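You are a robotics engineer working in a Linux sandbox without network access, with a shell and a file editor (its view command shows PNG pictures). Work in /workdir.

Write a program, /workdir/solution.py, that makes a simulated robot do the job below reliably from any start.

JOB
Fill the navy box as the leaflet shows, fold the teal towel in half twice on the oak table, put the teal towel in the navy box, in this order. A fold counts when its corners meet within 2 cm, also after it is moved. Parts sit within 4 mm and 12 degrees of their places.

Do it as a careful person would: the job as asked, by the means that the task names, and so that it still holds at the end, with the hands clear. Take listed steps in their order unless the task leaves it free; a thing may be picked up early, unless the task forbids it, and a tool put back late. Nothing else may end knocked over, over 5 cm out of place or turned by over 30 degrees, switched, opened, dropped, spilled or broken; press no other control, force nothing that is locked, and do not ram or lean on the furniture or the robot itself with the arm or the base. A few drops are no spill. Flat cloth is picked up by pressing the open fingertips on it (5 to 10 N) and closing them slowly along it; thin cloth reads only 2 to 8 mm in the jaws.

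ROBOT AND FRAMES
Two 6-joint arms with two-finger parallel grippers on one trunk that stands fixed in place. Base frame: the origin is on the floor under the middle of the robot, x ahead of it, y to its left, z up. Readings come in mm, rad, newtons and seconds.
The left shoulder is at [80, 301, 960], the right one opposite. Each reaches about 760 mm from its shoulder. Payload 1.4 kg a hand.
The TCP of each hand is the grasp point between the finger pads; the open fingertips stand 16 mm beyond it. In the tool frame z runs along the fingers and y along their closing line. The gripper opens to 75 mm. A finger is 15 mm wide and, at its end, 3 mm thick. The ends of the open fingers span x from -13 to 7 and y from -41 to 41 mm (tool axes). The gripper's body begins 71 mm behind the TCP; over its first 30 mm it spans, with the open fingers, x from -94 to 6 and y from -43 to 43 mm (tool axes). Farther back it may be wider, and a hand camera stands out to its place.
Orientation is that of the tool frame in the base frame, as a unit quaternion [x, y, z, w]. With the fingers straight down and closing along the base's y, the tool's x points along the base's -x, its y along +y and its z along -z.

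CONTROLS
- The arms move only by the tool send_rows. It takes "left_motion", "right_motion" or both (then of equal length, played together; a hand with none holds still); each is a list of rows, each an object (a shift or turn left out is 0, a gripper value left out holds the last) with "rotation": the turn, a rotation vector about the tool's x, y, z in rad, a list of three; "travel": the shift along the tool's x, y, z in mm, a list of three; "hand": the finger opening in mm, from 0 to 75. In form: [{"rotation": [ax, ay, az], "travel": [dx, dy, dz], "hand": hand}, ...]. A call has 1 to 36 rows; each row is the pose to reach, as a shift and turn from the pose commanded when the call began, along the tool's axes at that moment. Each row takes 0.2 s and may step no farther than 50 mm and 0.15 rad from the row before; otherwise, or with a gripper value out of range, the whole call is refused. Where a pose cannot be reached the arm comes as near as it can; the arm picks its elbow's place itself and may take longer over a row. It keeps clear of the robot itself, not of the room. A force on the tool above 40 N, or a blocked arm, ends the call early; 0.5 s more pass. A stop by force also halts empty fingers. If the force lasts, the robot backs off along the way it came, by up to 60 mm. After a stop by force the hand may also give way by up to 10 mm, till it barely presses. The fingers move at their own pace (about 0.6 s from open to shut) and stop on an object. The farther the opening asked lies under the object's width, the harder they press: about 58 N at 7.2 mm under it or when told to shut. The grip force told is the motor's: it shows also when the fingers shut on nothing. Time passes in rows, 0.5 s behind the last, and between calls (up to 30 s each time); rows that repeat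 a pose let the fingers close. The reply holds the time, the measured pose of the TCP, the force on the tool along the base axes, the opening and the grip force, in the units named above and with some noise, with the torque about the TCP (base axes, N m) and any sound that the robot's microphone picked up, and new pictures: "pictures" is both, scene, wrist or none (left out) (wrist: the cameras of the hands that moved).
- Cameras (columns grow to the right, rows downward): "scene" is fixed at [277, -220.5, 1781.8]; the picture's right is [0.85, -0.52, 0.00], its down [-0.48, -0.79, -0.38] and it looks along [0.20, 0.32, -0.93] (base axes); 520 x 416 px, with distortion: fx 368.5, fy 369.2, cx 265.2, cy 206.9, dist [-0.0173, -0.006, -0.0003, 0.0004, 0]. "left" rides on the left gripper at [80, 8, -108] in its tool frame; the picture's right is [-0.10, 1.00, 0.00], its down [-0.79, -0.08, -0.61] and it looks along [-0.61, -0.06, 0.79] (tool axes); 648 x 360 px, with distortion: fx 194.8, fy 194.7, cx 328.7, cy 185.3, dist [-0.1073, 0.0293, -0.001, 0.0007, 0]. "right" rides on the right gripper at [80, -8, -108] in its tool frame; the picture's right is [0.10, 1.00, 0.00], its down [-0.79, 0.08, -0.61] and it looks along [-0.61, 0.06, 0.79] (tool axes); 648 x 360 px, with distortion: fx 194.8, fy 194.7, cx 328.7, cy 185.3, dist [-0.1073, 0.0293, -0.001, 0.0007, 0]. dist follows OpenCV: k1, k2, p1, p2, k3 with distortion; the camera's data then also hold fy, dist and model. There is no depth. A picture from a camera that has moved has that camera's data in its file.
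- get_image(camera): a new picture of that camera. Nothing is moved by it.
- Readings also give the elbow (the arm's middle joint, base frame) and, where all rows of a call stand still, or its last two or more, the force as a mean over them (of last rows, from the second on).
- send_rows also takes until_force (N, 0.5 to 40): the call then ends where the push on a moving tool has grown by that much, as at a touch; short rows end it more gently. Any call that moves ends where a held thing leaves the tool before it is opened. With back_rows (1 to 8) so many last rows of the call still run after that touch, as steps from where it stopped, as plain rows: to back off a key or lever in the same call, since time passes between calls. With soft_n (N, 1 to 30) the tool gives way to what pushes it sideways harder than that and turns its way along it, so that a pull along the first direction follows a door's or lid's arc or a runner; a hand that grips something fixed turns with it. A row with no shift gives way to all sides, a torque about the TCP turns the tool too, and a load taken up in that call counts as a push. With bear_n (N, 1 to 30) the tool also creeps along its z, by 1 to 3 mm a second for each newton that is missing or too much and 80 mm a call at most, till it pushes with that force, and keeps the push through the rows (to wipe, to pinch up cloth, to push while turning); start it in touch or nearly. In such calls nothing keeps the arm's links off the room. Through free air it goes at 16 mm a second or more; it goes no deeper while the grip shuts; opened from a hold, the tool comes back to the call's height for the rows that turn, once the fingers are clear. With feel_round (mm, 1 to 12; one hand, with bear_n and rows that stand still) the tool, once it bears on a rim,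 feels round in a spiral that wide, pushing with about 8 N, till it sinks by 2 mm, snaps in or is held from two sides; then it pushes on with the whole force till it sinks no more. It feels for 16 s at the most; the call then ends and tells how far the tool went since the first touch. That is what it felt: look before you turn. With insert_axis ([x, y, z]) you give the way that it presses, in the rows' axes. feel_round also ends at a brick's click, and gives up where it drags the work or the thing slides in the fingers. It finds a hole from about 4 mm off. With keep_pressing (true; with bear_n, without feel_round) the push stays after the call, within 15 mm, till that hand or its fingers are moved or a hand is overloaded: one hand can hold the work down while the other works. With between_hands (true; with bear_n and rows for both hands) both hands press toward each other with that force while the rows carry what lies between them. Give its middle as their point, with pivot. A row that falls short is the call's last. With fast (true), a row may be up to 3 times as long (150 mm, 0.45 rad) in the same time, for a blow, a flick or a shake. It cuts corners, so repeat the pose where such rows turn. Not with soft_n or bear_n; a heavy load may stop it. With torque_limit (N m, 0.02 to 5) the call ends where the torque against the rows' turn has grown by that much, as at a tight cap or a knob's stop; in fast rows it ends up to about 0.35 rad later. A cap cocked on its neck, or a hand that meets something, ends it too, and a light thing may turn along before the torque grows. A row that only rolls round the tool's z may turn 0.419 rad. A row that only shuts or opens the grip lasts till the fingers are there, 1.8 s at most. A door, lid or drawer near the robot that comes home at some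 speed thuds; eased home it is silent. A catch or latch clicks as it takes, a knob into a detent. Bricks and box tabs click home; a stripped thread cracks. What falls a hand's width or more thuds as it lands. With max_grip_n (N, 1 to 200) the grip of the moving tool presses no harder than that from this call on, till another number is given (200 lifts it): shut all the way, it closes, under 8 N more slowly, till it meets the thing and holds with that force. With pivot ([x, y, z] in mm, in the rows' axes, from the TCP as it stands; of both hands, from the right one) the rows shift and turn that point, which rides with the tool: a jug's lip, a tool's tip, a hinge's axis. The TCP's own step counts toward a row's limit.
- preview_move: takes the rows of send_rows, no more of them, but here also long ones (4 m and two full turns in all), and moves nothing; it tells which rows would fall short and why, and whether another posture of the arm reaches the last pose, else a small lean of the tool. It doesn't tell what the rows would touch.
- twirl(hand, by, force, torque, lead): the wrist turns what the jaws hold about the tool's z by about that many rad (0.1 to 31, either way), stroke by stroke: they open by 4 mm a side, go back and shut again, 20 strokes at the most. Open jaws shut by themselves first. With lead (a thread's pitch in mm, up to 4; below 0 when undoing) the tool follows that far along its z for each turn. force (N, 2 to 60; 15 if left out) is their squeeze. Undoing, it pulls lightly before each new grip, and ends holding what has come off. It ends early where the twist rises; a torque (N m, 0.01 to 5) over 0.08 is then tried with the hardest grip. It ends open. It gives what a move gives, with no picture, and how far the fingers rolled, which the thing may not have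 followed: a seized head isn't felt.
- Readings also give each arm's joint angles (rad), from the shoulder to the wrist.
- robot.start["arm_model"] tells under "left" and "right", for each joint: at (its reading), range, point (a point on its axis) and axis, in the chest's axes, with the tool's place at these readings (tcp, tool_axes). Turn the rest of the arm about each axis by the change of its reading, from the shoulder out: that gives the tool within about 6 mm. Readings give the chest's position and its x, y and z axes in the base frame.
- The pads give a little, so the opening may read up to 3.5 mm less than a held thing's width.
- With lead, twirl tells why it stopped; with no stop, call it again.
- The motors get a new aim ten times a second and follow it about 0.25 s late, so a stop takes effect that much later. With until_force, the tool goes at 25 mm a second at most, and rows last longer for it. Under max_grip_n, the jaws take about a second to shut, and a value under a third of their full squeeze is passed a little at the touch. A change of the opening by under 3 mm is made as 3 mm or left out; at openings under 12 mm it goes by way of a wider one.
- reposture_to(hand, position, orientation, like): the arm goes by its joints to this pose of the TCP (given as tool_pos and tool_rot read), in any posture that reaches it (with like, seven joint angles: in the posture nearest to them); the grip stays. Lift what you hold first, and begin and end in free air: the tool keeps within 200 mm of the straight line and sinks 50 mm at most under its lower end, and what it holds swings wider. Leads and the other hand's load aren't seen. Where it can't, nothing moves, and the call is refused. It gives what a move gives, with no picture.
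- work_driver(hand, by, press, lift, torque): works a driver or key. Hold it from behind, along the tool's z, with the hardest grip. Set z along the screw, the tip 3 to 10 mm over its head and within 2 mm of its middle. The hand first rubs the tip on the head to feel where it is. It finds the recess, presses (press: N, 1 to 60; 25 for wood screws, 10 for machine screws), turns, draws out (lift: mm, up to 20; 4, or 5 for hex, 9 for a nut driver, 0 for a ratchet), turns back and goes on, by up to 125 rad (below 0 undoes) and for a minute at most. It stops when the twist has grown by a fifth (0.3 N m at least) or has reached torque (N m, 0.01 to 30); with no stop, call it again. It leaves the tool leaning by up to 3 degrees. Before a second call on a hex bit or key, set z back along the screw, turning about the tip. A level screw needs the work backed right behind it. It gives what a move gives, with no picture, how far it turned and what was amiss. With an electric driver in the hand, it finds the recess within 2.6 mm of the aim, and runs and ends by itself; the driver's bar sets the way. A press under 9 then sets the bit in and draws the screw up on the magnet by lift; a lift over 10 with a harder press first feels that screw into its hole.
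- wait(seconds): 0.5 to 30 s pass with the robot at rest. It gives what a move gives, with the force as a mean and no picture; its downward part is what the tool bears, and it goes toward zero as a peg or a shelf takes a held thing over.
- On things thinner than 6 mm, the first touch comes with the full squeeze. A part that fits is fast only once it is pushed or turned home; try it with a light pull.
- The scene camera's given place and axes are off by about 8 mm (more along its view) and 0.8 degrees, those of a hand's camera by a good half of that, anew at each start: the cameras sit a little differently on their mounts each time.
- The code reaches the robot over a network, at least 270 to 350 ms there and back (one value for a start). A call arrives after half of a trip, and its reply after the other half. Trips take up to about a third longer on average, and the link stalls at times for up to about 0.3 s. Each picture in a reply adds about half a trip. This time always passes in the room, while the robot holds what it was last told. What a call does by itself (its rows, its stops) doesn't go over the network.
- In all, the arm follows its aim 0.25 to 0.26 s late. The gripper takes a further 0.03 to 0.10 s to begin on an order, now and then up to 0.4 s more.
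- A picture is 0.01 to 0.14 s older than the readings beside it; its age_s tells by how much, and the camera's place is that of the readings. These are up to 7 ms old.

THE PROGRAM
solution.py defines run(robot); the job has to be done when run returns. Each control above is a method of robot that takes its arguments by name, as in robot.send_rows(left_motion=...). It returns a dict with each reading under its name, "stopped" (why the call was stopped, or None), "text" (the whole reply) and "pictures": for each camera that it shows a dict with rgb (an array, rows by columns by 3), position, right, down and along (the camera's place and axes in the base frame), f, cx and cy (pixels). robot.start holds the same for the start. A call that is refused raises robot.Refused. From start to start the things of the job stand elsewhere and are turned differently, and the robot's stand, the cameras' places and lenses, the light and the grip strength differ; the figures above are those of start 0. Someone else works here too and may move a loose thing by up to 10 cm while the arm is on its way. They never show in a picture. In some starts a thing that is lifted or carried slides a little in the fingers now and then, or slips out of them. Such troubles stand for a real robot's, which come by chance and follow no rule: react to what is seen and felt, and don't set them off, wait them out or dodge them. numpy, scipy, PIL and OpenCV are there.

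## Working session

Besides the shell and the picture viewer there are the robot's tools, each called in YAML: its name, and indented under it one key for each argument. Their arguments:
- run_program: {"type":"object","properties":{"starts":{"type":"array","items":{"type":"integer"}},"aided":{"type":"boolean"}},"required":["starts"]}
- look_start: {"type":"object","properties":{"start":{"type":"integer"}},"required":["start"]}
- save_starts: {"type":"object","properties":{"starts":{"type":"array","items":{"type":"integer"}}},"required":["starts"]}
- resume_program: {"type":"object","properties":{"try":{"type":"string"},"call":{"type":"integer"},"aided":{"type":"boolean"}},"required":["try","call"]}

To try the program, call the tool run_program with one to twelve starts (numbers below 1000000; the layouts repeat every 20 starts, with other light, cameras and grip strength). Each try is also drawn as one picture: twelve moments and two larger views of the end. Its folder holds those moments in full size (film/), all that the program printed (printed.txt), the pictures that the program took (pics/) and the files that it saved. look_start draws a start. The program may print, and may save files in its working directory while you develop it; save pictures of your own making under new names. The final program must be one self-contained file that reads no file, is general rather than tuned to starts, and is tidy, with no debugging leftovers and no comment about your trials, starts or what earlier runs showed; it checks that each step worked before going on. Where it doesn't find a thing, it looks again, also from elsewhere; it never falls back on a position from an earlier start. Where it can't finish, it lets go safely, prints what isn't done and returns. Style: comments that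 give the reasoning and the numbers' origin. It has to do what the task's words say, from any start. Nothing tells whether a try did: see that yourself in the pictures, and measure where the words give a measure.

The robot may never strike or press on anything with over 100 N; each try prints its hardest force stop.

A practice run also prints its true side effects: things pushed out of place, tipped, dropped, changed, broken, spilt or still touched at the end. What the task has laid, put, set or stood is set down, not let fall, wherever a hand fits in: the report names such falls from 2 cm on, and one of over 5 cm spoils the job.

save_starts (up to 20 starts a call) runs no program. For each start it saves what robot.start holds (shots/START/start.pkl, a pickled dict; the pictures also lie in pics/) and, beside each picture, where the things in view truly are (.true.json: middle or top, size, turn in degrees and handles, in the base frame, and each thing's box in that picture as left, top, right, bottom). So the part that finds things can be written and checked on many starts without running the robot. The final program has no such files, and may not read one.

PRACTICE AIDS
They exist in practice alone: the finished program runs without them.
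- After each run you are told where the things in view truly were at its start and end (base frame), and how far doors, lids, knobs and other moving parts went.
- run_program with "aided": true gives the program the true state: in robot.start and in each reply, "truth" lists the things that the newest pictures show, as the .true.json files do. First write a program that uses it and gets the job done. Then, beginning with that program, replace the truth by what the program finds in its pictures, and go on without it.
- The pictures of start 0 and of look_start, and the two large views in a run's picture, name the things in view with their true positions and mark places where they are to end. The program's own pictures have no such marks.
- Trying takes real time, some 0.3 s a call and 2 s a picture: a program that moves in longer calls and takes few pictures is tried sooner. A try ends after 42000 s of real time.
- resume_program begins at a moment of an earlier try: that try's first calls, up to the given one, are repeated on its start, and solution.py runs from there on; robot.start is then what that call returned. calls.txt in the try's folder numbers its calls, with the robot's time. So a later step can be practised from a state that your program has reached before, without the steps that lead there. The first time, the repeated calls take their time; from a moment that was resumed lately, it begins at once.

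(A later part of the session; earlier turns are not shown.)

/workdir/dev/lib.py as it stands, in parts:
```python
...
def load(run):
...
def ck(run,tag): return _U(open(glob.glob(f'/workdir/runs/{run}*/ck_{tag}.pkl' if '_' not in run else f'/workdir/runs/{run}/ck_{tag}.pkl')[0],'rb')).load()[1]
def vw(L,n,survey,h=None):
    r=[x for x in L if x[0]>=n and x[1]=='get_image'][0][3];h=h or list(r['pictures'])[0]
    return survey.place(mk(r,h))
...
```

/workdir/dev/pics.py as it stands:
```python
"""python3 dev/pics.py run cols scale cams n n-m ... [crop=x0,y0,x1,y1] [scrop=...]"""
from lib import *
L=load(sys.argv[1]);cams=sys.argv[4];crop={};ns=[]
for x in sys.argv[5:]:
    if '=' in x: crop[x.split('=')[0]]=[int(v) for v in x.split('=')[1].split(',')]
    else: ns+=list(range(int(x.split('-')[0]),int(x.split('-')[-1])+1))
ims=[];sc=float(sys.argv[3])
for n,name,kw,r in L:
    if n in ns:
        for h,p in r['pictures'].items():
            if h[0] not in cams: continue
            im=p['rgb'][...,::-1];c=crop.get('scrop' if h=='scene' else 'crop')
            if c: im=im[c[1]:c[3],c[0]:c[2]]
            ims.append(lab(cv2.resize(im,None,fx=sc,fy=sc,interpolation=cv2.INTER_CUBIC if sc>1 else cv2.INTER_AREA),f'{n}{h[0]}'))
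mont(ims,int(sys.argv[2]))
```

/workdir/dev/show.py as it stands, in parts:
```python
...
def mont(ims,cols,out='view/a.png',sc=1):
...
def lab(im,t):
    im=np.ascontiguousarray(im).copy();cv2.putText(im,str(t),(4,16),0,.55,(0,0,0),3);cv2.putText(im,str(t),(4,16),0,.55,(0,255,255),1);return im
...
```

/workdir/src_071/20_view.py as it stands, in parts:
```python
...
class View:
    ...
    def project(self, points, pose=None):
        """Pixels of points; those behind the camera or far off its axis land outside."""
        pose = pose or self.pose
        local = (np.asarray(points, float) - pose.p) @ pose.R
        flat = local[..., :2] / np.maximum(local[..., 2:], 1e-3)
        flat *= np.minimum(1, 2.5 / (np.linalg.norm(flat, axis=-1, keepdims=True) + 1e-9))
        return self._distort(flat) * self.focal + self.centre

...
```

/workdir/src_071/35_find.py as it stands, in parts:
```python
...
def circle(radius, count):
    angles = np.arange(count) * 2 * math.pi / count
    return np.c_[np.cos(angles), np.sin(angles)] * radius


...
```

```bash
cd /workdir && sed -n '/^def channels/,/^def rim_of_box/p' src/20_view.py | head -90; cat > dev/x.py <<'E'
from lib import *
ims=[]
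for run,n,p in (('078_start44',153,[631.7,-95.5,760]),('078_start41',125,[277,696,761]),('078_start48',323,None),('078_start48',325,None)):
    L=load(run);b=ck(run,'look')[0];v=vw(L,n,b.survey);im=np.clip(v.rgb,0,255).astype(np.uint8)[...,::-1].copy()
    if p: cv2.circle(im,tuple(int(x) for x in v.project(np.array(p))),14,(0,0,255),1)
    ims.append(lab(im,f'{run} {n}'))
mont(ims,2)
E
python3 dev/x.py
```

```text
def channels(rgb):
    return rgb[..., 0], rgb[..., 1], rgb[..., 2]


def hue(red, blue, darkest):
    def test(rgb):
        r, g, b = channels(rgb)
        return ((r >= red[0] * g) & (r <= red[1] * g) & (b >= blue[0] * g) & (b <= blue[1] * g)
                & (np.maximum(np.maximum(r, g), b) > darkest))
    return test


is_wood = hue((1.0, 1.6), (0.4, 0.93), 45)       # table 1.12 and 0.79, block 1.32 and 0.66
is_green = hue((0.0, 0.72), (0.3, 0.86), 22)     # 0.45 and 0.66
is_navy = hue((0.5, 1.2), (1.15, 4.0), 12)       # 0.82 and 1.46
is_teal = hue((0.0, 0.66), (0.88, 1.4), 30)      # 0.33 and 1.07
is_pale = hue((0.8, 1.12), (0.86, 1.2), 105)     # the towel's stripes
IS_BALL = {"pink": hue((1.35, 3.5), (1.02, 2.2), 70), "yellow": hue((0.75, 1.2), (0.0, 0.52), 70),
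           "white": hue((0.8, 1.33), (0.87, 1.25), 80)}  # it mirrors what stands near


def redness(rgb):
    return np.log((rgb[..., 0] + 4) / (rgb[..., 1] + 4))


def is_grey(rgb):
    return rgb.max(-1) - rgb.min(-1) < 0.2 * rgb.max(-1) + 6


# A contrast rates the colours just inside and just outside a supposed edge. It gives the
# strength of the step and whether these colours can belong to that edge at all.

def hole_in_insert(inner, outer):
    step = outer[..., 1] - inner[..., 1]
    return step, is_green(outer) & (step > 0.12 * outer[..., 1])


def rim_of_box(inner, outer):
```

View /workdir/view/a.png

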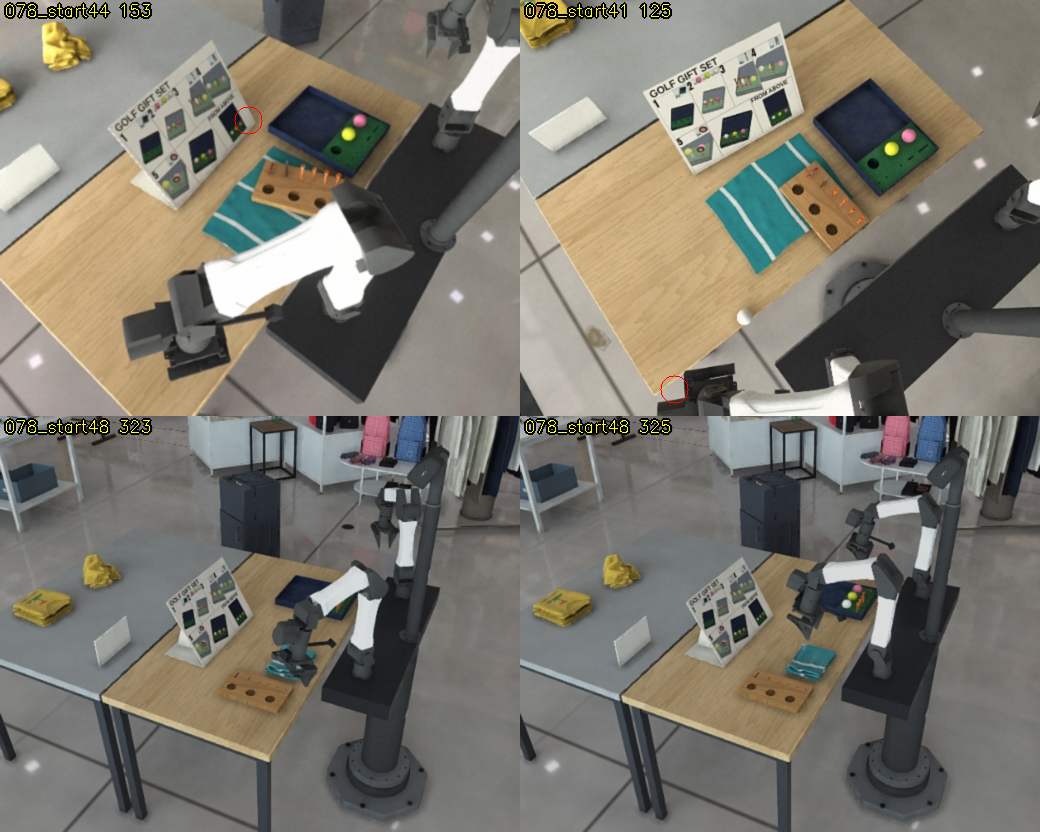

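```bash
cd /workdir
grep -n "lastmiss" runs/078_start51/out.txt | sed 's/lastmiss None//;s/  */ /g' | sed -n '1,8p' | cut -c1-130; python3 dev/pics.py 078_start51 6 1.5 right 146-180 crop=270,110,385,240
```

```text
60:[147 284] tip [-5.6, -1.1, 68.2] False at [-0.3, -0.9, -0.7] F [-0.2 0.3 4.5]
61:[151 292] tip [-6.2, -1.3, 68.5] True at [-0.9, -0.8, -20.2] F [-0.5 0. 1.4]
67:[166 315] tip [-8.2, -0.1, 67.9] False at [-1.3, -0.1, -8.0] F [1. 0.6 7.2]
68:[170 323] tip [-6.8, -0.2, 60.2] False at [-1.2, -0.3, -11.7] F [-1.1 -0.4 4.9]
69:[172 327] tip [-4.4, -0.5, 49.5] False at [0.4, -3.8, 9.3] F [-0.5 -1. 12.2]
70:[174 332] tip [-7.0, -0.4, 60.0] False at [-1.3, -0.8, -0.0] F [0. 0.3 4.8]
71:[178 339] tip [-6.6, -0.4, 60.0] False at [-1.6, -1.8, -11.7] F [-1.3 -1.2 4.2]
72:[180 344] tip [-4.2, -0.6, 48.7] False at [1.7, -3.1, 10.9] F [ 0.5 -1. 13.3]
```

View /workdir/view/a.png

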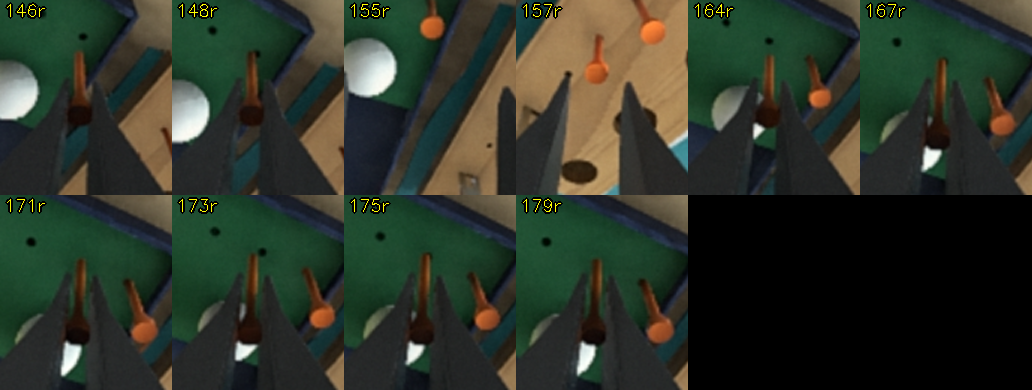

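```bash
cd /workdir && wc -l src/* && cat src/00_head.py src/10_geometry.py src/20_view.py
```

```text
    14 src/00_head.py
   160 src/10_geometry.py
   255 src/20_view.py
    78 src/25_things.py
   203 src/30_survey.py
   124 src/35_find.py
   254 src/40_rig.py
   216 src/50_bench.py
   138 src/60_balls.py
   265 src/65_parts.py
   155 src/70_block.py
   187 src/75_cloth.py
   254 src/80_towel.py
    34 src/90_run.py
  2337 total
"""Fill the golf gift box as its leaflet shows, fold the towel twice and lay it in the box.

Lengths are in mm and angles in rad, in the robot's base frame.
"""
import itertools
import math
import re
from functools import partial

import cv2
import numpy as np
from scipy import ndimage
from scipy.optimize import least_squares
from scipy.spatial.transform import Rotation


# ---------------------------------------------------------------- geometry

UP = np.array([0.0, 0.0, 1.0])


def unit(v):
    return np.asarray(v, float) / max(np.linalg.norm(v), 1e-9)


def norm(v):
    return float(np.linalg.norm(v))


def turn(vector):
    """Rotation matrix of a rotation vector."""
    return cv2.Rodrigues(np.asarray(vector, float))[0]


def turn_vector(R):
    return Rotation.from_matrix(R).as_rotvec()


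def about_x(a):
    c, s = math.cos(a), math.sin(a)
    return np.array([[1, 0, 0], [0, c, -s], [0, s, c]])


def about_y(a):
    c, s = math.cos(a), math.sin(a)
    return np.array([[c, 0, s], [0, 1, 0], [-s, 0, c]])


def about_z(a):
    c, s = math.cos(a), math.sin(a)
    return np.array([[c, -s, 0], [s, c, 0], [0, 0, 1]])


def wrapped(a):
    return (a + math.pi) % (2 * math.pi) - math.pi


class Pose:
    """A place and an orientation; `@` chains poses or carries points (one to a row)."""

    def __init__(self, p=(0, 0, 0), R=None):
        self.p = np.array(p, float)
        self.R = np.eye(3) if R is None else np.array(R, float)

    def __matmul__(self, other):
        if isinstance(other, Pose):
            return Pose(self.R @ other.p + self.p, self.R @ other.R)
        return np.asarray(other, float) @ self.R.T + self.p

    def inv(self):
        return Pose(-self.R.T @ self.p, self.R.T)

    def shifted(self, by):
        return Pose(self.p + by, self.R)

    def raised(self, by):
        return self.shifted(UP * by)

    def at_height(self, z):
        return self.raised(z - self.p[2])

    def nudged(self, twist):
        """Turned about its own origin by twist[:3] and shifted by twist[3:] (outer axes)."""
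        return Pose(self.p + twist[3:], turn(twist[:3]) @ self.R)

    def twist_to(self, other):
        return np.r_[turn_vector(other.R @ self.R.T), other.p - self.p]

    def blend(self, other, share):
        return self.nudged(self.twist_to(other) * share)

    @property
    def yaw(self):
        return math.atan2(self.R[1, 0], self.R[0, 0])


FINGERS_DOWN = np.diag([-1.0, 1.0, -1.0])


def hand_axes(heading, lean=0.0):
    """Tool axes with the camera looking along `heading` and the fingers leaning that way.

    The closing line stays level, so both fingertips are equally high."""
    return about_z(heading) @ about_y(-lean) @ FINGERS_DOWN


# ---------------------------------------------------------------- kinematics

# Link lengths and joint ranges are those of robot.start["arm_model"], with the joints
# counted as yaw, shoulder, elbow, wrist pitch, wrist yaw and roll.
SHOULDER = {"left": np.array([60.0, 300.0, 960.0]), "right": np.array([60.0, -300.0, 960.0])}
UPPER_ARM = 264.0
FOREARM = math.hypot(245.0, 60.0)
FOREARM_BEND = math.atan2(60.0, 245.0)
WRIST = 74.0
WRIST_TO_TCP = np.array([44.0, 0.0, 166.3])
JOINT_LOW = np.array([-2.55, -1.53, 0.0, -1.53, -1.53, -2.05])
JOINT_HIGH = np.array([2.55, 2.05, 3.05, 1.53, 1.53, 2.05])


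def forward(side, q):
    """Tool pose at these joint angles, with a point on each joint's axis and the axis."""
    R0 = about_z(q[0])
    R1 = R0 @ about_y(q[1])
    R2 = R1 @ about_y(q[2] - math.pi / 2)
    R3 = R2 @ about_y(q[3] - math.pi / 2)
    R4 = R3 @ about_x(q[4])
    R = R4 @ about_z(q[5]) @ FINGERS_DOWN
    shoulder = SHOULDER[side] + R0[:, 0] * 20
    elbow = shoulder + R1[:, 2] * UPPER_ARM
    pitch = elbow + R2 @ [245.0, 0.0, 60.0]
    wrist = pitch - R3[:, 2] * WRIST
    points = np.array([SHOULDER[side], shoulder, elbow, pitch, wrist, wrist])
    axes = np.array([UP, R0[:, 1], R0[:, 1], R0[:, 1], R3[:, 0], R4[:, 2]])
    return Pose(wrist + R @ WRIST_TO_TCP, R), points, axes


def inverse(side, pose):
    """Joint angles for a tool pose. Out of reach, the elbow comes out bent the wrong way."""
    wrist = pose.p - pose.R @ WRIST_TO_TCP - SHOULDER[side]
    yaw = math.atan2(wrist[1], wrist[0])
    M = about_z(-yaw) @ pose.R @ FINGERS_DOWN
    pitch = math.atan2(M[0, 2], M[2, 2])
    out = math.hypot(wrist[0], wrist[1]) + WRIST * math.sin(pitch) - 20
    up = wrist[2] + WRIST * math.cos(pitch)
    cosine = (out ** 2 + up ** 2 - UPPER_ARM ** 2 - FOREARM ** 2) / (2 * UPPER_ARM * FOREARM)
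    bend = math.acos(max(cosine, -1.0)) if cosine <= 1 else -math.sqrt(2 * (cosine - 1))
    shoulder = math.atan2(out, up) - math.atan2(FOREARM * math.sin(bend),
                                                UPPER_ARM + FOREARM * math.cos(bend))
    elbow = bend + FOREARM_BEND
    return np.array([yaw, shoulder, elbow, pitch + math.pi - shoulder - elbow,
                     math.asin(np.clip(-M[1, 2], -1, 1)), math.atan2(M[1, 0], M[1, 1])])


def joints_of(side, readings):
    """The robot's seven joint readings (mirrored on the left, the third unused) as used here."""
    yaw, shoulder, _, elbow, pitch, wrist, roll = readings
    mirror = -1 if side == "left" else 1
    return np.array([mirror * yaw, shoulder, elbow, pitch, mirror * (math.pi / 2 - wrist), -mirror * roll])


def joint_slack(q):
    """How far (rad) the tightest joint is from its end; below zero the pose is out of reach.
    The elbow is to stay 5 mm short of full stretch, and there 200 mm count as a radian."""
    bend = q[2] - FOREARM_BEND
    stretch = (UPPER_ARM + FOREARM) * bend * abs(bend) / 8
    return float(min((q - JOINT_LOW).min(), (JOINT_HIGH - q).min(), (stretch - 5) / 200))


def stand_gap(side, q):
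    """How much nearer (mm) the hand may come to the robot's own stand. The robot keeps the
    camera's bracket 25 cm and the fingers 20 cm ahead of its middle, less above the stand's top."""
    x, y, z = (forward(side, q)[0] @ [[25, 0, -118], [25, -45 if side == "left" else 45, -118], [0, 0, 0]]).T
    return float(np.maximum(x - [251, 251, 200] + 0.36 * np.maximum(z - 860, 0), np.abs(y) - 560).min())


# ---------------------------------------------------------------- pictures

class View:
    """One picture with its lens; `pose` is the best estimate of where it was taken from."""

    def __init__(self, name, picture):
        self.name = name
        self.rgb = cv2.GaussianBlur(picture["rgb"].astype(np.float32), (0, 0), 0.6)
        axes = np.array([picture["right"], picture["down"], picture["along"]], float).T
        self.told = Pose(picture["position"], Rotation.from_matrix(axes).as_matrix())
        self.pose = self.told
        self.focal = np.array([picture["f"], picture.get("fy", picture["f"])], float)
        self.centre = np.array([picture["cx"], picture["cy"]], float)
        self.lens = np.array(picture.get("dist", np.zeros(5)), float)
        self.size = np.array(self.rgb.shape[1::-1])
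        # For a hand's camera: the tool's estimated pose, the arm's joints and the opening.
        self.tool = self.joints = self.opening = None

    def _distort(self, n):
        k1, k2, p1, p2, k3 = self.lens
        x, y = n[..., 0], n[..., 1]
        r = x * x + y * y
        gain = 1 + r * (k1 + r * (k2 + r * k3))
        return np.stack([x * gain + 2 * p1 * x * y + p2 * (r + 2 * x * x),
                         y * gain + 2 * p2 * x * y + p1 * (r + 2 * y * y)], -1)

    def project(self, points, pose=None):
        """Pixels of points; those behind the camera or far off its axis land outside."""
        pose = pose or self.pose
        local = (np.asarray(points, float) - pose.p) @ pose.R
        flat = local[..., :2] / np.maximum(local[..., 2:], 1e-3)
        flat *= np.minimum(1, 2.5 / (np.linalg.norm(flat, axis=-1, keepdims=True) + 1e-9))
        return self._distort(flat) * self.focal + self.centre

    def rays(self, pixels):
        seen = (np.asarray(pixels, float) - self.centre) / self.focal
        flat = seen.copy()
        for _ in range(25):
            flat += 0.6 * (seen - self._distort(flat))
        rays = np.concatenate([flat, np.ones(flat.shape[:-1] + (1,))], -1) @ self.pose.R.T
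        return rays / np.linalg.norm(rays, axis=-1, keepdims=True)

    def on_level(self, pixels, z):
        """Where the pixels' rays meet the level plane at height z."""
        rays = self.rays(pixels)
        return self.pose.p + rays * (z - self.pose.p[2]) / np.minimum(rays[..., 2:], -1e-3)

    def inside(self, pixels, border=2):
        return ((pixels >= border) & (pixels <= self.size - 1 - border)).all(-1)

    def behind_hand(self, points):
        """Which points the camera's own gripper hides, judged where their rays pass its front."""
        if self.tool is None:
            return np.zeros(points.shape[:-1], bool)
        eye, local = self.tool.inv() @ self.pose.p, self.tool.inv() @ points
        share = (eye[0] - 6) / np.maximum(eye[0] - local[..., 0], 1e-3)
        _, y, z = np.moveaxis(eye + (local - eye) * share[..., None], -1, 0)
        beside = np.abs(y) - self.opening / 2
        finger = (z < 19) & (beside > -3 - (16 - z) * 0.12) & (beside < 6 + (16 - z) * 0.45)
        return (share < 1) & (finger | (z < -45) & (np.abs(y) < 75))

    def colours(self, pixels):
        """Interpolated colours at an array of pixels; black outside the picture."""
        flat = pixels.reshape(-1, 2).astype(np.float32)
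        count = len(flat)
        flat = np.pad(flat, ((0, -count % 1024), (0, 0))).reshape(-1, 1024, 2)
        found = cv2.remap(self.rgb, flat, None, cv2.INTER_LINEAR)
        return found.reshape(-1, 3)[:count].reshape(pixels.shape[:-1] + (3,))

    def scale(self, point):
        """Pixels to a millimetre at this point."""
        return self.focal[0] / norm(point - self.pose.p)


# Colours are told by red and blue as shares of green, which the light's brightness leaves alone.
# The bounds lie well outside the things' own shares, as a colour cast shifts these by a tenth.

def channels(rgb):
    return rgb[..., 0], rgb[..., 1], rgb[..., 2]


def hue(red, blue, darkest):
    def test(rgb):
        r, g, b = channels(rgb)
        return ((r >= red[0] * g) & (r <= red[1] * g) & (b >= blue[0] * g) & (b <= blue[1] * g)
                & (np.maximum(np.maximum(r, g), b) > darkest))
    return test


is_wood = hue((1.0, 1.6), (0.4, 0.93), 45)       # table 1.12 and 0.79, block 1.32 and 0.66
is_green = hue((0.0, 0.72), (0.3, 0.86), 22)     # 0.45 and 0.66
is_navy = hue((0.5, 1.2), (1.15, 4.0), 12)       # 0.82 and 1.46
is_teal = hue((0.0, 0.66), (0.88, 1.4), 30)      # 0.33 and 1.07
is_pale = hue((0.8, 1.12), (0.86, 1.2), 105)     # the towel's stripes
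IS_BALL = {"pink": hue((1.35, 3.5), (1.02, 2.2), 70), "yellow": hue((0.75, 1.2), (0.0, 0.52), 70),
           "white": hue((0.8, 1.33), (0.87, 1.25), 80)}  # it mirrors what stands near


def redness(rgb):
    return np.log((rgb[..., 0] + 4) / (rgb[..., 1] + 4))


def is_grey(rgb):
    return rgb.max(-1) - rgb.min(-1) < 0.2 * rgb.max(-1) + 6


# A contrast rates the colours just inside and just outside a supposed edge. It gives the
# strength of the step and whether these colours can belong to that edge at all.

def hole_in_insert(inner, outer):
    step = outer[..., 1] - inner[..., 1]
    return step, is_green(outer) & (step > 0.12 * outer[..., 1])


def rim_of_box(inner, outer):
    step = outer[..., 1] - inner[..., 1]
    return step / 2, (is_wood(outer) | is_teal(outer)) & (inner[..., 2] > inner[..., 0]) & (step > 25)


def hole_in_block(inner, outer):
    step = outer[..., 0] - inner[..., 0]
    return step, is_wood(outer) & (step > 0.12 * outer[..., 0]) & (inner[..., 0] > inner[..., 2])


def rim_of_block(inner, outer):
    step = np.linalg.norm(outer - inner, axis=-1)
    return step / 2, is_wood(inner) & (step > 14)


def rim_of_ball(colour):
    """A ball's shaded side takes on the table's tint; it need only be nearer to its own."""
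    def unlike(rgb):
        return np.linalg.norm(rgb / (rgb.sum(-1, keepdims=True) + 1) - colour / colour.sum(), axis=-1)

    def contrast(inner, outer):
        step = np.linalg.norm(outer - inner, axis=-1)
        return step / 2, (unlike(inner) < 0.85 * unlike(outer)) & (step > 10)
    return contrast


def finger_edge(inner, outer):
    step = np.linalg.norm(outer - inner, axis=-1)
    paler = outer.max(-1) > inner.max(-1) + 12
    return step, paler & (~is_grey(outer) | is_pale(outer)) & (step > 25)


def assorted(*pieces):
    """Join pairs of an outline and its contrast into one such pair."""
    ends = np.cumsum([len(outline.points) for outline, _ in pieces])

    def contrast(inner, outer):
        ratings = [rate(inner[..., end - len(outline.points):end, :],
                        outer[..., end - len(outline.points):end, :])
                   for (outline, rate), end in zip(pieces, ends)]
        return tuple(np.concatenate(rating, -1) for rating in zip(*ratings))

    return Outline.joined([outline for outline, _ in pieces]), contrast


class Outline:
    """Points on a thing's edges, each with the edge's direction and the way outward."""

    def __init__(self, points, along, outward):
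        self.points, self.along, self.outward = points, along, outward

    @classmethod
    def ring(cls, centre, radius, count, axes=np.eye(3)):
        a = (np.arange(count) + 0.5) * 2 * math.pi / count
        outward = np.c_[np.cos(a), np.sin(a), 0 * a] @ axes.T
        return cls(centre + outward * radius, np.cross(axes[:, 2], outward), outward)

    @classmethod
    def line(cls, start, end, count, outward):
        start, end = np.array(start, float), np.array(end, float)
        share = (np.arange(count)[:, None] + 0.5) / count
        return cls(start + share * (end - start), np.tile(unit(end - start), (count, 1)),
                   np.tile(np.array(outward, float), (count, 1)))

    @classmethod
    def oblong(cls, centre, size_x, size_y, spacing):
        """A level rectangle; corners are left out, as blur rounds them."""
        sides = []
        for out, run, half, length in (((1, 0, 0), (0, 1, 0), size_x / 2, size_y),
                                       ((0, 1, 0), (1, 0, 0), size_y / 2, size_x)):
            reach = np.array(run) * max(length / 2 - 2, 1)
            for outward in (np.array(out), -np.array(out)):
                middle = centre + outward * half
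                count = max(2, int(length / spacing))
                sides.append(cls.line(middle - reach, middle + reach, count, outward))
        return cls.joined(sides)

    @classmethod
    def joined(cls, parts):
        return cls(*(np.vstack([getattr(part, name) for part in parts])
                     for name in ("points", "along", "outward")))

    def placed(self, pose):
        return Outline(pose @ self.points, self.along @ pose.R.T, self.outward @ pose.R.T)

    def drawn(self, view, pose=None):
        """The points' pixels and the outward normals in the picture."""
        pixels = view.project(self.points, pose)
        run = view.project(self.points + self.along * 0.2, pose) - pixels
        out = view.project(self.points + self.outward * 0.2, pose) - pixels
        normals = run[:, ::-1] * [1, -1] / (np.linalg.norm(run, axis=1, keepdims=True) + 1e-9)
        return pixels, normals * np.where((normals * out).sum(1) < 0, -1, 1)[:, None]


def find_edges(view, pixels, normals, reach, contrast):
    """Seek each edge within `reach` pixels along its normal: (pixels found, which count)."""
    fine = 0.25
    steps = np.arange(-reach - 1.25, reach + 1.26, fine)
    colours = view.colours(pixels + normals * steps[:, None, None])
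    strength, fitting = (rating.T for rating in contrast(colours[:-10], colours[10:]))
    rows = np.arange(len(pixels))
    best = np.clip(np.where(fitting, strength, -1).argmax(1), 1, strength.shape[1] - 2)
    before, peak, after = (strength[rows, best + k] for k in (-1, 0, 1))
    shift = 0.5 * (before - after) / np.minimum(before - 2 * peak + after, -1e-6)
    found = pixels + normals * (steps[best + 5] + np.clip(shift, -1, 1) * fine)[:, None]
    good = fitting[rows, best] & (peak >= before) & (peak >= after) & view.inside(found, 4)
    return found, good


class Fit:
    """Result of fitting numbers to edges: the numbers, their information, the edges used."""

    def __init__(self, values, information, used):
        self.values, self.information, self.used = values, information, used


EDGE_NOISE = 0.35  # px, scatter of one edge point


def fit_edges(view, draw, sigma, contrast, reaches=(4, 2.5, 1.5, 1.5), start=None):
    """Find the numbers (prior: zero, give or take sigma) for which draw(numbers), an outline's
    pixels and normals, lies on the picture's edges. Hidden stretches count as outliers."""
    sigma = np.asarray(sigma, float)
    values = np.zeros(len(sigma)) if start is None else np.array(start, float)
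    for reach in reaches:
        pixels, normals = draw(values)
        found, good = find_edges(view, pixels, normals, reach, contrast)
        slopes = np.stack([((draw(values + step)[0] - pixels) * normals).sum(1) / step.max()
                           for step in np.diag(sigma * 0.01)], 1)
        gaps = ((found - pixels) * normals).sum(1)
        change = np.zeros(len(sigma))
        for tolerance in np.geomspace(reach, 1.5 * EDGE_NOISE, 6):
            left = gaps - slopes @ change
            weights = good / (1 + (left / tolerance) ** 2) ** 2 / EDGE_NOISE ** 2
            information = slopes.T @ (slopes * weights[:, None])
            change = np.linalg.solve(information + np.diag(sigma ** -2),
                                     slopes.T @ (weights * gaps) - values / sigma ** 2)
        values = values + change
    return Fit(values, information, good & (np.abs(gaps - slopes @ change) < 2.5 * EDGE_NOISE))
```

```bash
cd /workdir && cat src/25_things.py src/30_survey.py src/35_find.py
```

```text
# ---------------------------------------------------------------- the things of the job

# Sizes are the things' own, measured on them; where each one stands is always found anew.
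TABLE_Z = 740.0
BALL_R = 21.35  # a golf ball is 42.7 mm across
CUP_R = 18.0    # the round seats for the balls, in the insert and in the block
BALL_SEATED = math.sqrt(BALL_R ** 2 - CUP_R ** 2)  # a seated ball's middle over the rim

TOWEL_SIZE = np.array([280.0, 380.0])
LAYER = 6.0  # the towel's thickness

# The box's frame: origin on the table under its middle, x from the insert to the empty bay.
BOX_SIZE = np.array([330.0, 250.0, 32.0])
BOX_WALL = 4.1
BOX_FLOOR = 6.0
INSERT_TOP = 26.0
INSERT_END = -39.2
BAY_MIDDLE = np.array([61.0, 0.0, BOX_FLOOR])
# The leaflet: white on the left, yellow in the middle, pink on the right. Its steps are the
# balls, the tees, the pitch repairer (prongs down) and the ball marker.
BALL_CUPS = {"pink": np.array([-73.4, -75.0, INSERT_TOP]),
             "yellow": np.array([-73.4, 0.0, INSERT_TOP]),
             "white": np.array([-73.4, 75.0, INSERT_TOP])}
TEE_HOLES = [np.array([-132.3, y, INSERT_TOP]) for y in (102.9, 71.9, 40.9, 9.9)]
REPAIRER_SLOT = np.array([-132.3, -32.0, INSERT_TOP])
MARKER_SLOT = np.array([-132.3, -87.0, INSERT_TOP])
INSERT_OUTLINE = Outline.joined(
    [Outline.ring(cup, CUP_R, 20) for cup in BALL_CUPS.values()]
    + [Outline.ring(hole, 2.45, 8) for hole in TEE_HOLES]
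    + [Outline.oblong(REPAIRER_SLOT, 4.3, 22.5, 4), Outline.oblong(MARKER_SLOT, 4.3, 40.5, 4),
       Outline.line((INSERT_END, -110, INSERT_TOP), (INSERT_END, 110, INSERT_TOP), 20, (-1, 0, 0))])


def box_edges(eye):
    """The box's outline and contrast as seen from `eye` (box frame). A wall shows its foot
    against the table when the eye is outside it, and hides the insert's edge from there."""
    outer, inner = [], [INSERT_OUTLINE]
    for out in np.array([(1.0, 0, 0), (-1, 0, 0), (0, 1, 0), (0, -1, 0)]):
        half = abs(out @ BOX_SIZE) / 2
        run = np.cross(UP, out) * (BOX_SIZE / 2 - 8)
        middle = out * half + UP * (0 if eye @ out > half else BOX_SIZE[2])
        outer.append(Outline.line(middle - run, middle + run, 14, out))
        middle = out * (half - BOX_WALL) + UP * (BOX_SIZE[2] if eye @ out > half - BOX_WALL else INSERT_TOP)
        if out[0] < 0:
            inner.append(Outline.line(middle - run, middle + run, 14, -out))
        elif out[1]:
            inner.append(Outline.line(middle + [-152, 0, 0], middle + [INSERT_END - 5, 0, 0], 8, -out))
    return assorted((Outline.joined(inner), hole_in_insert), (Outline.joined(outer), rim_of_box))


# The block's frame: origin under its middle, x from the tees to the marker.
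BLOCK_SIZE = np.array([250.0, 145.0, 22.0])
BLOCK_TOP = BLOCK_SIZE[2]
BLOCK_CUPS = [np.array([x, 32.7, BLOCK_TOP]) for x in (-75.0, 5.0, 85.0)]
STOCK_TEES = [np.array([x, -37.0, BLOCK_TOP]) for x in (-107.0, -71.3, -35.5, 0.3)]
STOCK_REPAIRER = np.array([48.0, -37.0, BLOCK_TOP])
STOCK_MARKER = np.array([98.5, -37.0, BLOCK_TOP])


def block_edges(eye):
    """The block's cups and upper rim; they look alike from everywhere."""
    return assorted((Outline.joined([Outline.ring(cup, CUP_R, 28) for cup in BLOCK_CUPS]), hole_in_block),
                    (Outline.oblong(UP * BLOCK_TOP, *BLOCK_SIZE[:2], 12), rim_of_block))


# One fingertip's edge as the hand's camera sees it: tool axes, y from the finger's pad.
FINGER_EDGE = np.array([[-11.8, 0.1, 8.8], [-4.6, 0.1, 16.8], [5.1, 0.2, 16.2], [6.1, 1.6, 16.0],
                        [5.9, 2.8, 15.4], [6.1, 3.2, 12.2], [5.9, 5.9, -1.6]])
FINGERTIP = np.array([0.0, 0.0, 16.0])


def finger_outline(opening, sign):
    corners = (FINGER_EDGE + [0, opening / 2, 0]) * [1, sign, 1]
    outward = np.array([(0, -1, 0), (0, -1, 0), (1, -1, 0), (1, 1, 0), (0, 1, 0), (0, 1, 0)])
    return Outline.joined([Outline.line(*piece) for piece in zip(
        corners[:-1], corners[1:], (5, 3, 2, 2, 3, 5), outward * [1, sign, 1])])


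# ---------------------------------------------------------------- self-calibration

class Landmark:
    """A thing with edges of known size, from which a camera can tell where it is."""

    ON_TABLE = np.array([1e-3, 1e-3, 0.1, 30, 30, 0.1])
    ON_CLOTH = np.array([0.02, 0.02, 0.1, 30, 30, 3])

    def __init__(self, edges, pose, sigma=ON_TABLE):
        self.edges, self.sigma = edges, sigma
        self.guess = self.pose = pose

    def spot(self, view, reach=0.0, loose=1.0, balls=()):
        """Find its edges within `reach` of where it is thought to be. Gives the camera's pose
        in its frame and the information on that, or None. `loose` widens the doubt about
        the camera's height and tilt; `balls` hide the cups that they lie in."""
        outline, contrast = self.edges(self.pose.inv() @ view.pose.p)
        outline = outline.placed(self.pose)
        start, reaches = view.pose, (3, 2, 1.5)
        if reach:
            start = best_shift(view, outline, contrast, reach, 8 * (loose - 1)).inv() @ view.pose
            reaches = (6, 4, 3, 2, 1.5)
        fit = fit_edges(view, lambda twist: outline.drawn(view, start.nudged(twist)),
                        np.repeat([0.012, 5], 3) * loose, contrast, reaches)
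        shown = view.inside(outline.drawn(view, start)[0]) & ~view.behind_hand(outline.points)
        for ball in balls:
            shown &= np.linalg.norm(outline.points - ball, axis=1) > BALL_R + 6
        # A chance fit catches under a quarter of the edges that show.
        if fit.used.sum() < max(36, 0.36 * shown.sum()):
            return None
        # Neighbouring edge points share their errors, so they count for less than their number.
        return self.pose.inv() @ start.nudged(fit.values), fit.information / 4


def grid(reach, step):
    """Level offsets on a square grid."""
    line = np.arange(-(reach // step), reach // step + 1) * step
    return np.stack(np.meshgrid(line, line, [0.0], indexing="ij"), -1).reshape(-1, 3)


def best_shift(view, outline, contrast, reach, rise):
    """The shift and level turn (a pose) that lays an outline best on the picture's edges."""
    middle = outline.points.mean(0)
    step = max(2.0, reach / 12)
    best = (-1.0, None)
    for lift in np.arange(-(rise // 12), rise // 12 + 1) * 12:
        shifts = grid(reach, step)[:, None] + middle + UP * lift
        for angle in np.arange(-3, 4) * 0.04:
            turned = outline.placed(Pose(-about_z(angle) @ middle, about_z(angle)))
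            inner, outer = (view.colours(view.project(turned.points + turned.outward * gap + shifts))
                            for gap in (-step - 0.5, step + 0.5))
            strength, fitting = contrast(inner, outer)
            scores = (np.minimum(strength / (outer.max(-1) + 1), 0.4) * fitting).sum(1)
            if scores.max() > best[0]:
                best = (scores.max(), Pose(shifts[scores.argmax(), 0] - about_z(angle) @ middle,
                                           about_z(angle)))
    return best[1]


class Survey:
    """Least-squares estimate of how arms and cameras depart from their readings.

    The readings come from the motors, so the true hand is off by degrees. Each arm gets an
    offset for every joint, a sag with the weight on it, a shift and lean of its foot and a
    turn of its camera. All sightings of the box and the block are solved together, which also
    brings the two arms and the scene camera into one frame."""

    ARM_SIGMA = np.r_[np.radians([1, 2, 2, 3, 3, 3]),  # joint offsets
                      np.radians([0.6, 0.6, 0.4]),     # sag of shoulder, elbow and wrist
                      np.radians([0.4, 0.4]), [20, 20, 20],  # the foot's lean and shift
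                      np.radians([0.35, 0.35, 0.35])]  # the camera's turn on its mount
    SCENE_SIGMA = np.r_[np.radians([0.6, 0.6, 0.6]), 8, 8, 8]
    PLAY = np.r_[np.radians([0.25, 0.25, 0.25]), 0.8, 0.8, 0.8]  # what no model explains

    def __init__(self):
        self.errors = {"left": np.zeros(17), "right": np.zeros(17), "scene": np.zeros(6)}
        self.mount = {}  # each hand's camera in its tool's frame
        self.sightings = []

    @staticmethod
    def _sag(q):
        """How much of their full load shoulder, elbow and wrist bear: the links' level reach."""
        fore = q[1] + q[2] - math.pi / 2 - FOREARM_BEND
        hand = math.sin(q[1] + q[2] + q[3])
        return np.array([(math.sin(q[1]) + 0.7 * math.cos(fore) + 0.2 * hand) / 1.9,
                         (math.cos(fore) + 0.3 * hand) / 1.3, hand])

    def _joint_errors(self, side, q):
        errors = self.errors[side][:6].copy()
        errors[1:4] += self.errors[side][6:9] * self._sag(q)
        return errors

    def _foot(self, side):
        errors = self.errors[side]
        lean = turn([errors[9], errors[10], 0])
        return Pose(SHOULDER[side] - lean @ SHOULDER[side] + errors[11:14], lean)

    def tool(self, side, q):
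        """Where the tool truly is when its joints read q."""
        return self._foot(side) @ forward(side, q + self._joint_errors(side, q))[0]

    def joints_for(self, side, pose):
        """What the joints must read for the tool to be truly at this pose."""
        q = inverse(side, self._foot(side).inv() @ pose)
        return q - self._joint_errors(side, q - self.errors[side][:6])

    def camera_on_tool(self, view):
        """A hand's camera in its tool's frame. It is turned about the fingertips, as their
        place in the picture is known from the fingers' own outline."""
        R = turn(self.errors[view.name][14:])
        mount = self.mount.setdefault(view.name, forward(view.name, view.joints)[0].inv() @ view.told)
        return Pose(FINGERTIP - R @ FINGERTIP, R) @ mount

    def place(self, view):
        """Give a picture the camera pose that the estimate holds for it."""
        if view.name == "scene":
            view.pose = view.told.nudged(self.errors["scene"])
        else:
            view.tool = self.tool(view.name, view.joints)
            view.pose = view.tool @ self.camera_on_tool(view)
        return view

    def _slopes(self, view):
        """How the camera turns and shifts with each error of its arm."""
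        if view.name == "scene":
            return np.eye(6)
        side, eye = view.name, view.pose.p
        foot = self._foot(side)
        _, points, axes = forward(side, view.joints + self._joint_errors(side, view.joints))
        axes = np.vstack([axes @ foot.R.T, np.eye(3)[:2], view.tool.R.T])
        points = np.vstack([foot @ points, [foot @ SHOULDER[side]] * 2, [view.tool @ FINGERTIP] * 3])
        turns = np.c_[axes, np.cross(axes, eye - points)]
        return np.vstack([turns[:6], turns[1:4] * self._sag(view.joints)[:, None], turns[6:8],
                          np.eye(6)[3:], turns[8:]]).T

    def _solve(self):
        marks = list({id(mark): mark for _, mark, _, _ in self.sightings}.values())
        at = {"left": 0, "right": 17, "scene": 34}
        at.update({id(mark): 40 + 6 * k for k, mark in enumerate(marks)})
        sigma = np.concatenate([self.ARM_SIGMA, self.ARM_SIGMA, self.SCENE_SIGMA]
                               + [mark.sigma for mark in marks])
        for _ in range(3):
            values = np.concatenate([self.errors[name] for name in ("left", "right", "scene")]
                                    + [mark.guess.twist_to(mark.pose) for mark in marks])
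            normal, pull = np.diag(sigma ** -2), -values / sigma ** 2
            for view, mark, seen, information in self.sightings:
                self.place(view)
                eye = mark.pose @ seen
                own = self._slopes(view)
                slopes = np.zeros((6, len(sigma)))
                slopes[:, at[view.name]:at[view.name] + own.shape[1]] = own
                k = at[id(mark)]
                slopes[:, k:k + 6] = -np.eye(6)
                slopes[3:, k:k + 3] = np.cross(eye.p - mark.pose.p, np.eye(3)).T
                gap = view.pose.twist_to(eye)
                weight = information / (1 + gap @ information @ gap / 60)  # outliers fade
                normal += slopes.T @ weight @ slopes
                pull += slopes.T @ weight @ gap
            change = np.linalg.solve(normal, pull)
            for name, errors in self.errors.items():
                errors += change[at[name]:at[name] + len(errors)]
            for mark in marks:
                mark.pose = mark.pose.nudged(change[at[id(mark)]:at[id(mark)] + 6])

    def learn(self, view, mark, seen, sharp):
        """Take in what Landmark.spot found. The picture's pose is then exact relative to the
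        landmark, also where the arm's model is a little off."""
        loose = sharp + np.diag(self.PLAY ** -2)
        self.sightings.append((view, mark, seen, sharp - sharp @ np.linalg.solve(loose, sharp)))
        self._solve()
        self.place(view)
        view.pose = view.pose.nudged(np.linalg.solve(loose, sharp @ view.pose.twist_to(mark.pose @ seen)))
        if view.name != "scene":
            view.tool = view.pose @ self.camera_on_tool(view).inv()

    def count(self, name):
        """How many sightings a camera has made."""
        return sum(view.name == name for view, *_ in self.sightings)

    def sight_fingers(self, view):
        """How far the camera sits from its told place on the hand, judged by the open fingertips
        in a picture: a list with that shift, or an empty one."""
        told = self.mount[view.name]
        fingers = [finger_outline(view.opening, sign) for sign in (1, -1)]
        both, seen = Outline.joined(fingers), []
        for finger in fingers:
            pixels, normals = finger.drawn(view, told)
            moved = pixels + grid(15, 1.0)[:, None, :2]
            step, fitting = finger_edge(view.colours(moved - normals * 1.2), view.colours(moved + normals * 1.2))
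            seen.append(moved[(np.sqrt(step) * fitting).sum(1).argmax()])
        shift = least_squares(lambda by: (view.project(both.points, told.shifted(by))
                                          - np.vstack(seen)).ravel(), np.zeros(3)).x
        fit = fit_edges(view, lambda twist: both.drawn(view, told.nudged(twist)),
                        [0.007] * 3 + [8] * 3, finger_edge, (3, 2, 1.5), np.r_[0, 0, 0, shift])
        if fit.used.reshape(2, -1).sum(1).min() < 13:
            return []
        return [FINGERTIP - told @ (told.nudged(fit.values).inv() @ FINGERTIP)]

    def shift_camera(self, side, by):
        self.mount[side] = self.mount[side].shifted(by)
        self._solve()


# ---------------------------------------------------------------- finding things anywhere

CELL = 5.0
# All that the arms can reach of the table, and a margin, as a map with a point for each cell.
TABLE_MAP = np.stack(np.meshgrid(np.arange(100, 900, CELL), np.arange(-1000, 1000, CELL), [TABLE_Z],
                                 indexing="ij"), -1)[:, :, 0]
STENCIL = grid(240, CELL).reshape(97, 97, 3)


def within(points, middle, size):
    return (np.abs(points[..., :2] - middle) < np.array(size) / 2).all(-1)


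def area_against(inside, outside):
    """Weights that give the mean over one area less the mean over another."""
    return inside / inside.sum() - outside / outside.sum()


def best_match(view, height, layers, stencils, angles, enough):
    """Lay a picture flat at a height over the table, split it into layers of colour and slide
    a stencil over each. Gives the pose where they score best, or None below `enough`."""
    maps = layers(view.colours(view.project(TABLE_MAP + UP * height)))
    best = (enough, None)
    for angle in angles:
        score = sum(cv2.filter2D(layer.astype(np.float32), -1, weights.astype(np.float32),
                                 borderType=cv2.BORDER_CONSTANT)
                    for layer, weights in zip(maps, stencils(STENCIL @ about_z(angle))))
        if score.max() > best[0]:
            best = (score.max(), Pose(TABLE_MAP.reshape(-1, 3)[score.argmax()], about_z(angle)))
    return best[1]


FULL_TURN = np.radians(np.arange(-180, 180, 5))


def find_box(view):
    """A green insert beside a navy bay; the leaflet's pictures of them are far too small."""
    def stencils(at):
        insert = within(at, (-100, 0), (122, 242))
        return (area_against(insert, within(at, (-100, 0), (162, 282)) & ~insert) * 0.6,
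                area_against(within(at, (61, 0), (200, 242)), insert) * 0.4)

    return best_match(view, INSERT_TOP, lambda rgb: (is_green(rgb), is_navy(rgb)), stencils, FULL_TURN, 0.55)


def find_block(view):
    """Redder wood than the table, with three dark cups along one side."""
    def layers(rgb):
        wood = is_wood(rgb)
        if not wood.any():
            return wood, wood
        red, blue = rgb[..., 0] + 5, rgb[..., 2] + 5
        warmth = np.log(red / blue) - np.median(np.log(red / blue)[wood])  # the block's is 0.3
        return (np.clip(warmth / 0.25, 0, 1) * ~IS_BALL["yellow"](rgb),
                np.clip(2.2 - red / np.median(red[wood]) / 0.4, 0, 1) * (red > blue))

    def stencils(at):
        top = within(at, 0, BLOCK_SIZE[:2])
        cups = sum(np.linalg.norm((at - cup)[..., :2], axis=-1) < CUP_R for cup in BLOCK_CUPS) > 0
        return (area_against(top, within(at, 0, BLOCK_SIZE[:2] + 40) & ~top) * 0.6,
                area_against(cups, top & ~cups) * 0.4)

    return best_match(view, BLOCK_TOP, layers, stencils, FULL_TURN, 0.45)


def find_towel(view, size, enough=0.55):
    """A teal oblong of this size, its first side pointing away from the robot."""
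    def stencils(at):
        cloth = within(at, 0, size)
        return [area_against(cloth, within(at, 0, size + 40) & ~cloth)]

    return best_match(view, LAYER, lambda rgb: [is_teal(rgb)], stencils,
                      np.radians(np.arange(-44, 45, 2)), enough)


def facing(view, points):
    """For each point, two directions square to its line of sight."""
    sight = points - view.pose.p
    across = np.cross(sight, view.pose.R[:, 1])
    both = np.stack([across, np.cross(sight, across)], -2)
    return both / np.linalg.norm(both, axis=-1, keepdims=True)


def circle(radius, count):
    angles = np.arange(count) * 2 * math.pi / count
    return np.c_[np.cos(angles), np.sin(angles)] * radius


def find_ball(view, colour, near=None, reach=0.0):
    """The middle of a ball: a disc of its colour and size, with no more of that colour round
    it, that lies on the table or on one of the things. None if there is no such disc."""
    is_ball = IS_BALL[colour]
    spots = TABLE_MAP.reshape(-1, 3) + UP * BALL_R if near is None else near + grid(reach, 3.0)
    spots = spots[is_ball(view.colours(view.project(spots)))]
    if not len(spots):
        return None
    disc, ring = np.vstack([circle(7, 6), circle(16, 14)]), circle(31, 20)
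    inner, outer = (view.colours(view.project(spots[:, None] + offsets @ facing(view, spots)))
                    for offsets in (disc, ring))
    ground = (is_wood(outer) | is_teal(outer) | is_green(outer) | is_navy(outer)).mean(1)
    score = is_ball(inner).mean(1) - is_ball(outer).mean(1) + np.minimum(ground - 0.6, 0)
    if score.max() < 0.55:
        return None
    best = spots[score.argmax()]
    middle = spots[(score > score.max() - 0.1) & (np.linalg.norm(spots - best, axis=1) < 20)].mean(0)
    across = facing(view, middle)
    contrast = rim_of_ball(np.median(inner[score.argmax()], 0))

    def fitted(guess):
        rim = Outline.ring(guess, BALL_R, 32, np.c_[across.T, np.cross(*across)])
        fit = fit_edges(view, lambda shift: rim.placed(Pose(shift)).drawn(view), [8, 8, 6], contrast,
                        (4, 4, 2.5, 1.5, 1.5))
        return fit.used.sum(), guess + fit.values

    # Its size in the picture tells its distance, so a ball that sits higher comes out right too.
    # A flat line of sight may have put the guess 3 cm off; from near by, that defeats a single fit.
    shifts = (0, -14, 14, -28, 28) if norm(middle - view.pose.p) < 250 else (0,)
    count, place = max((fitted(middle + unit(middle - view.pose.p) * shift) for shift in shifts),
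                       key=lambda option: option[0])
    if count >= 15:
        return place
    return middle if view.name == "scene" else None
```

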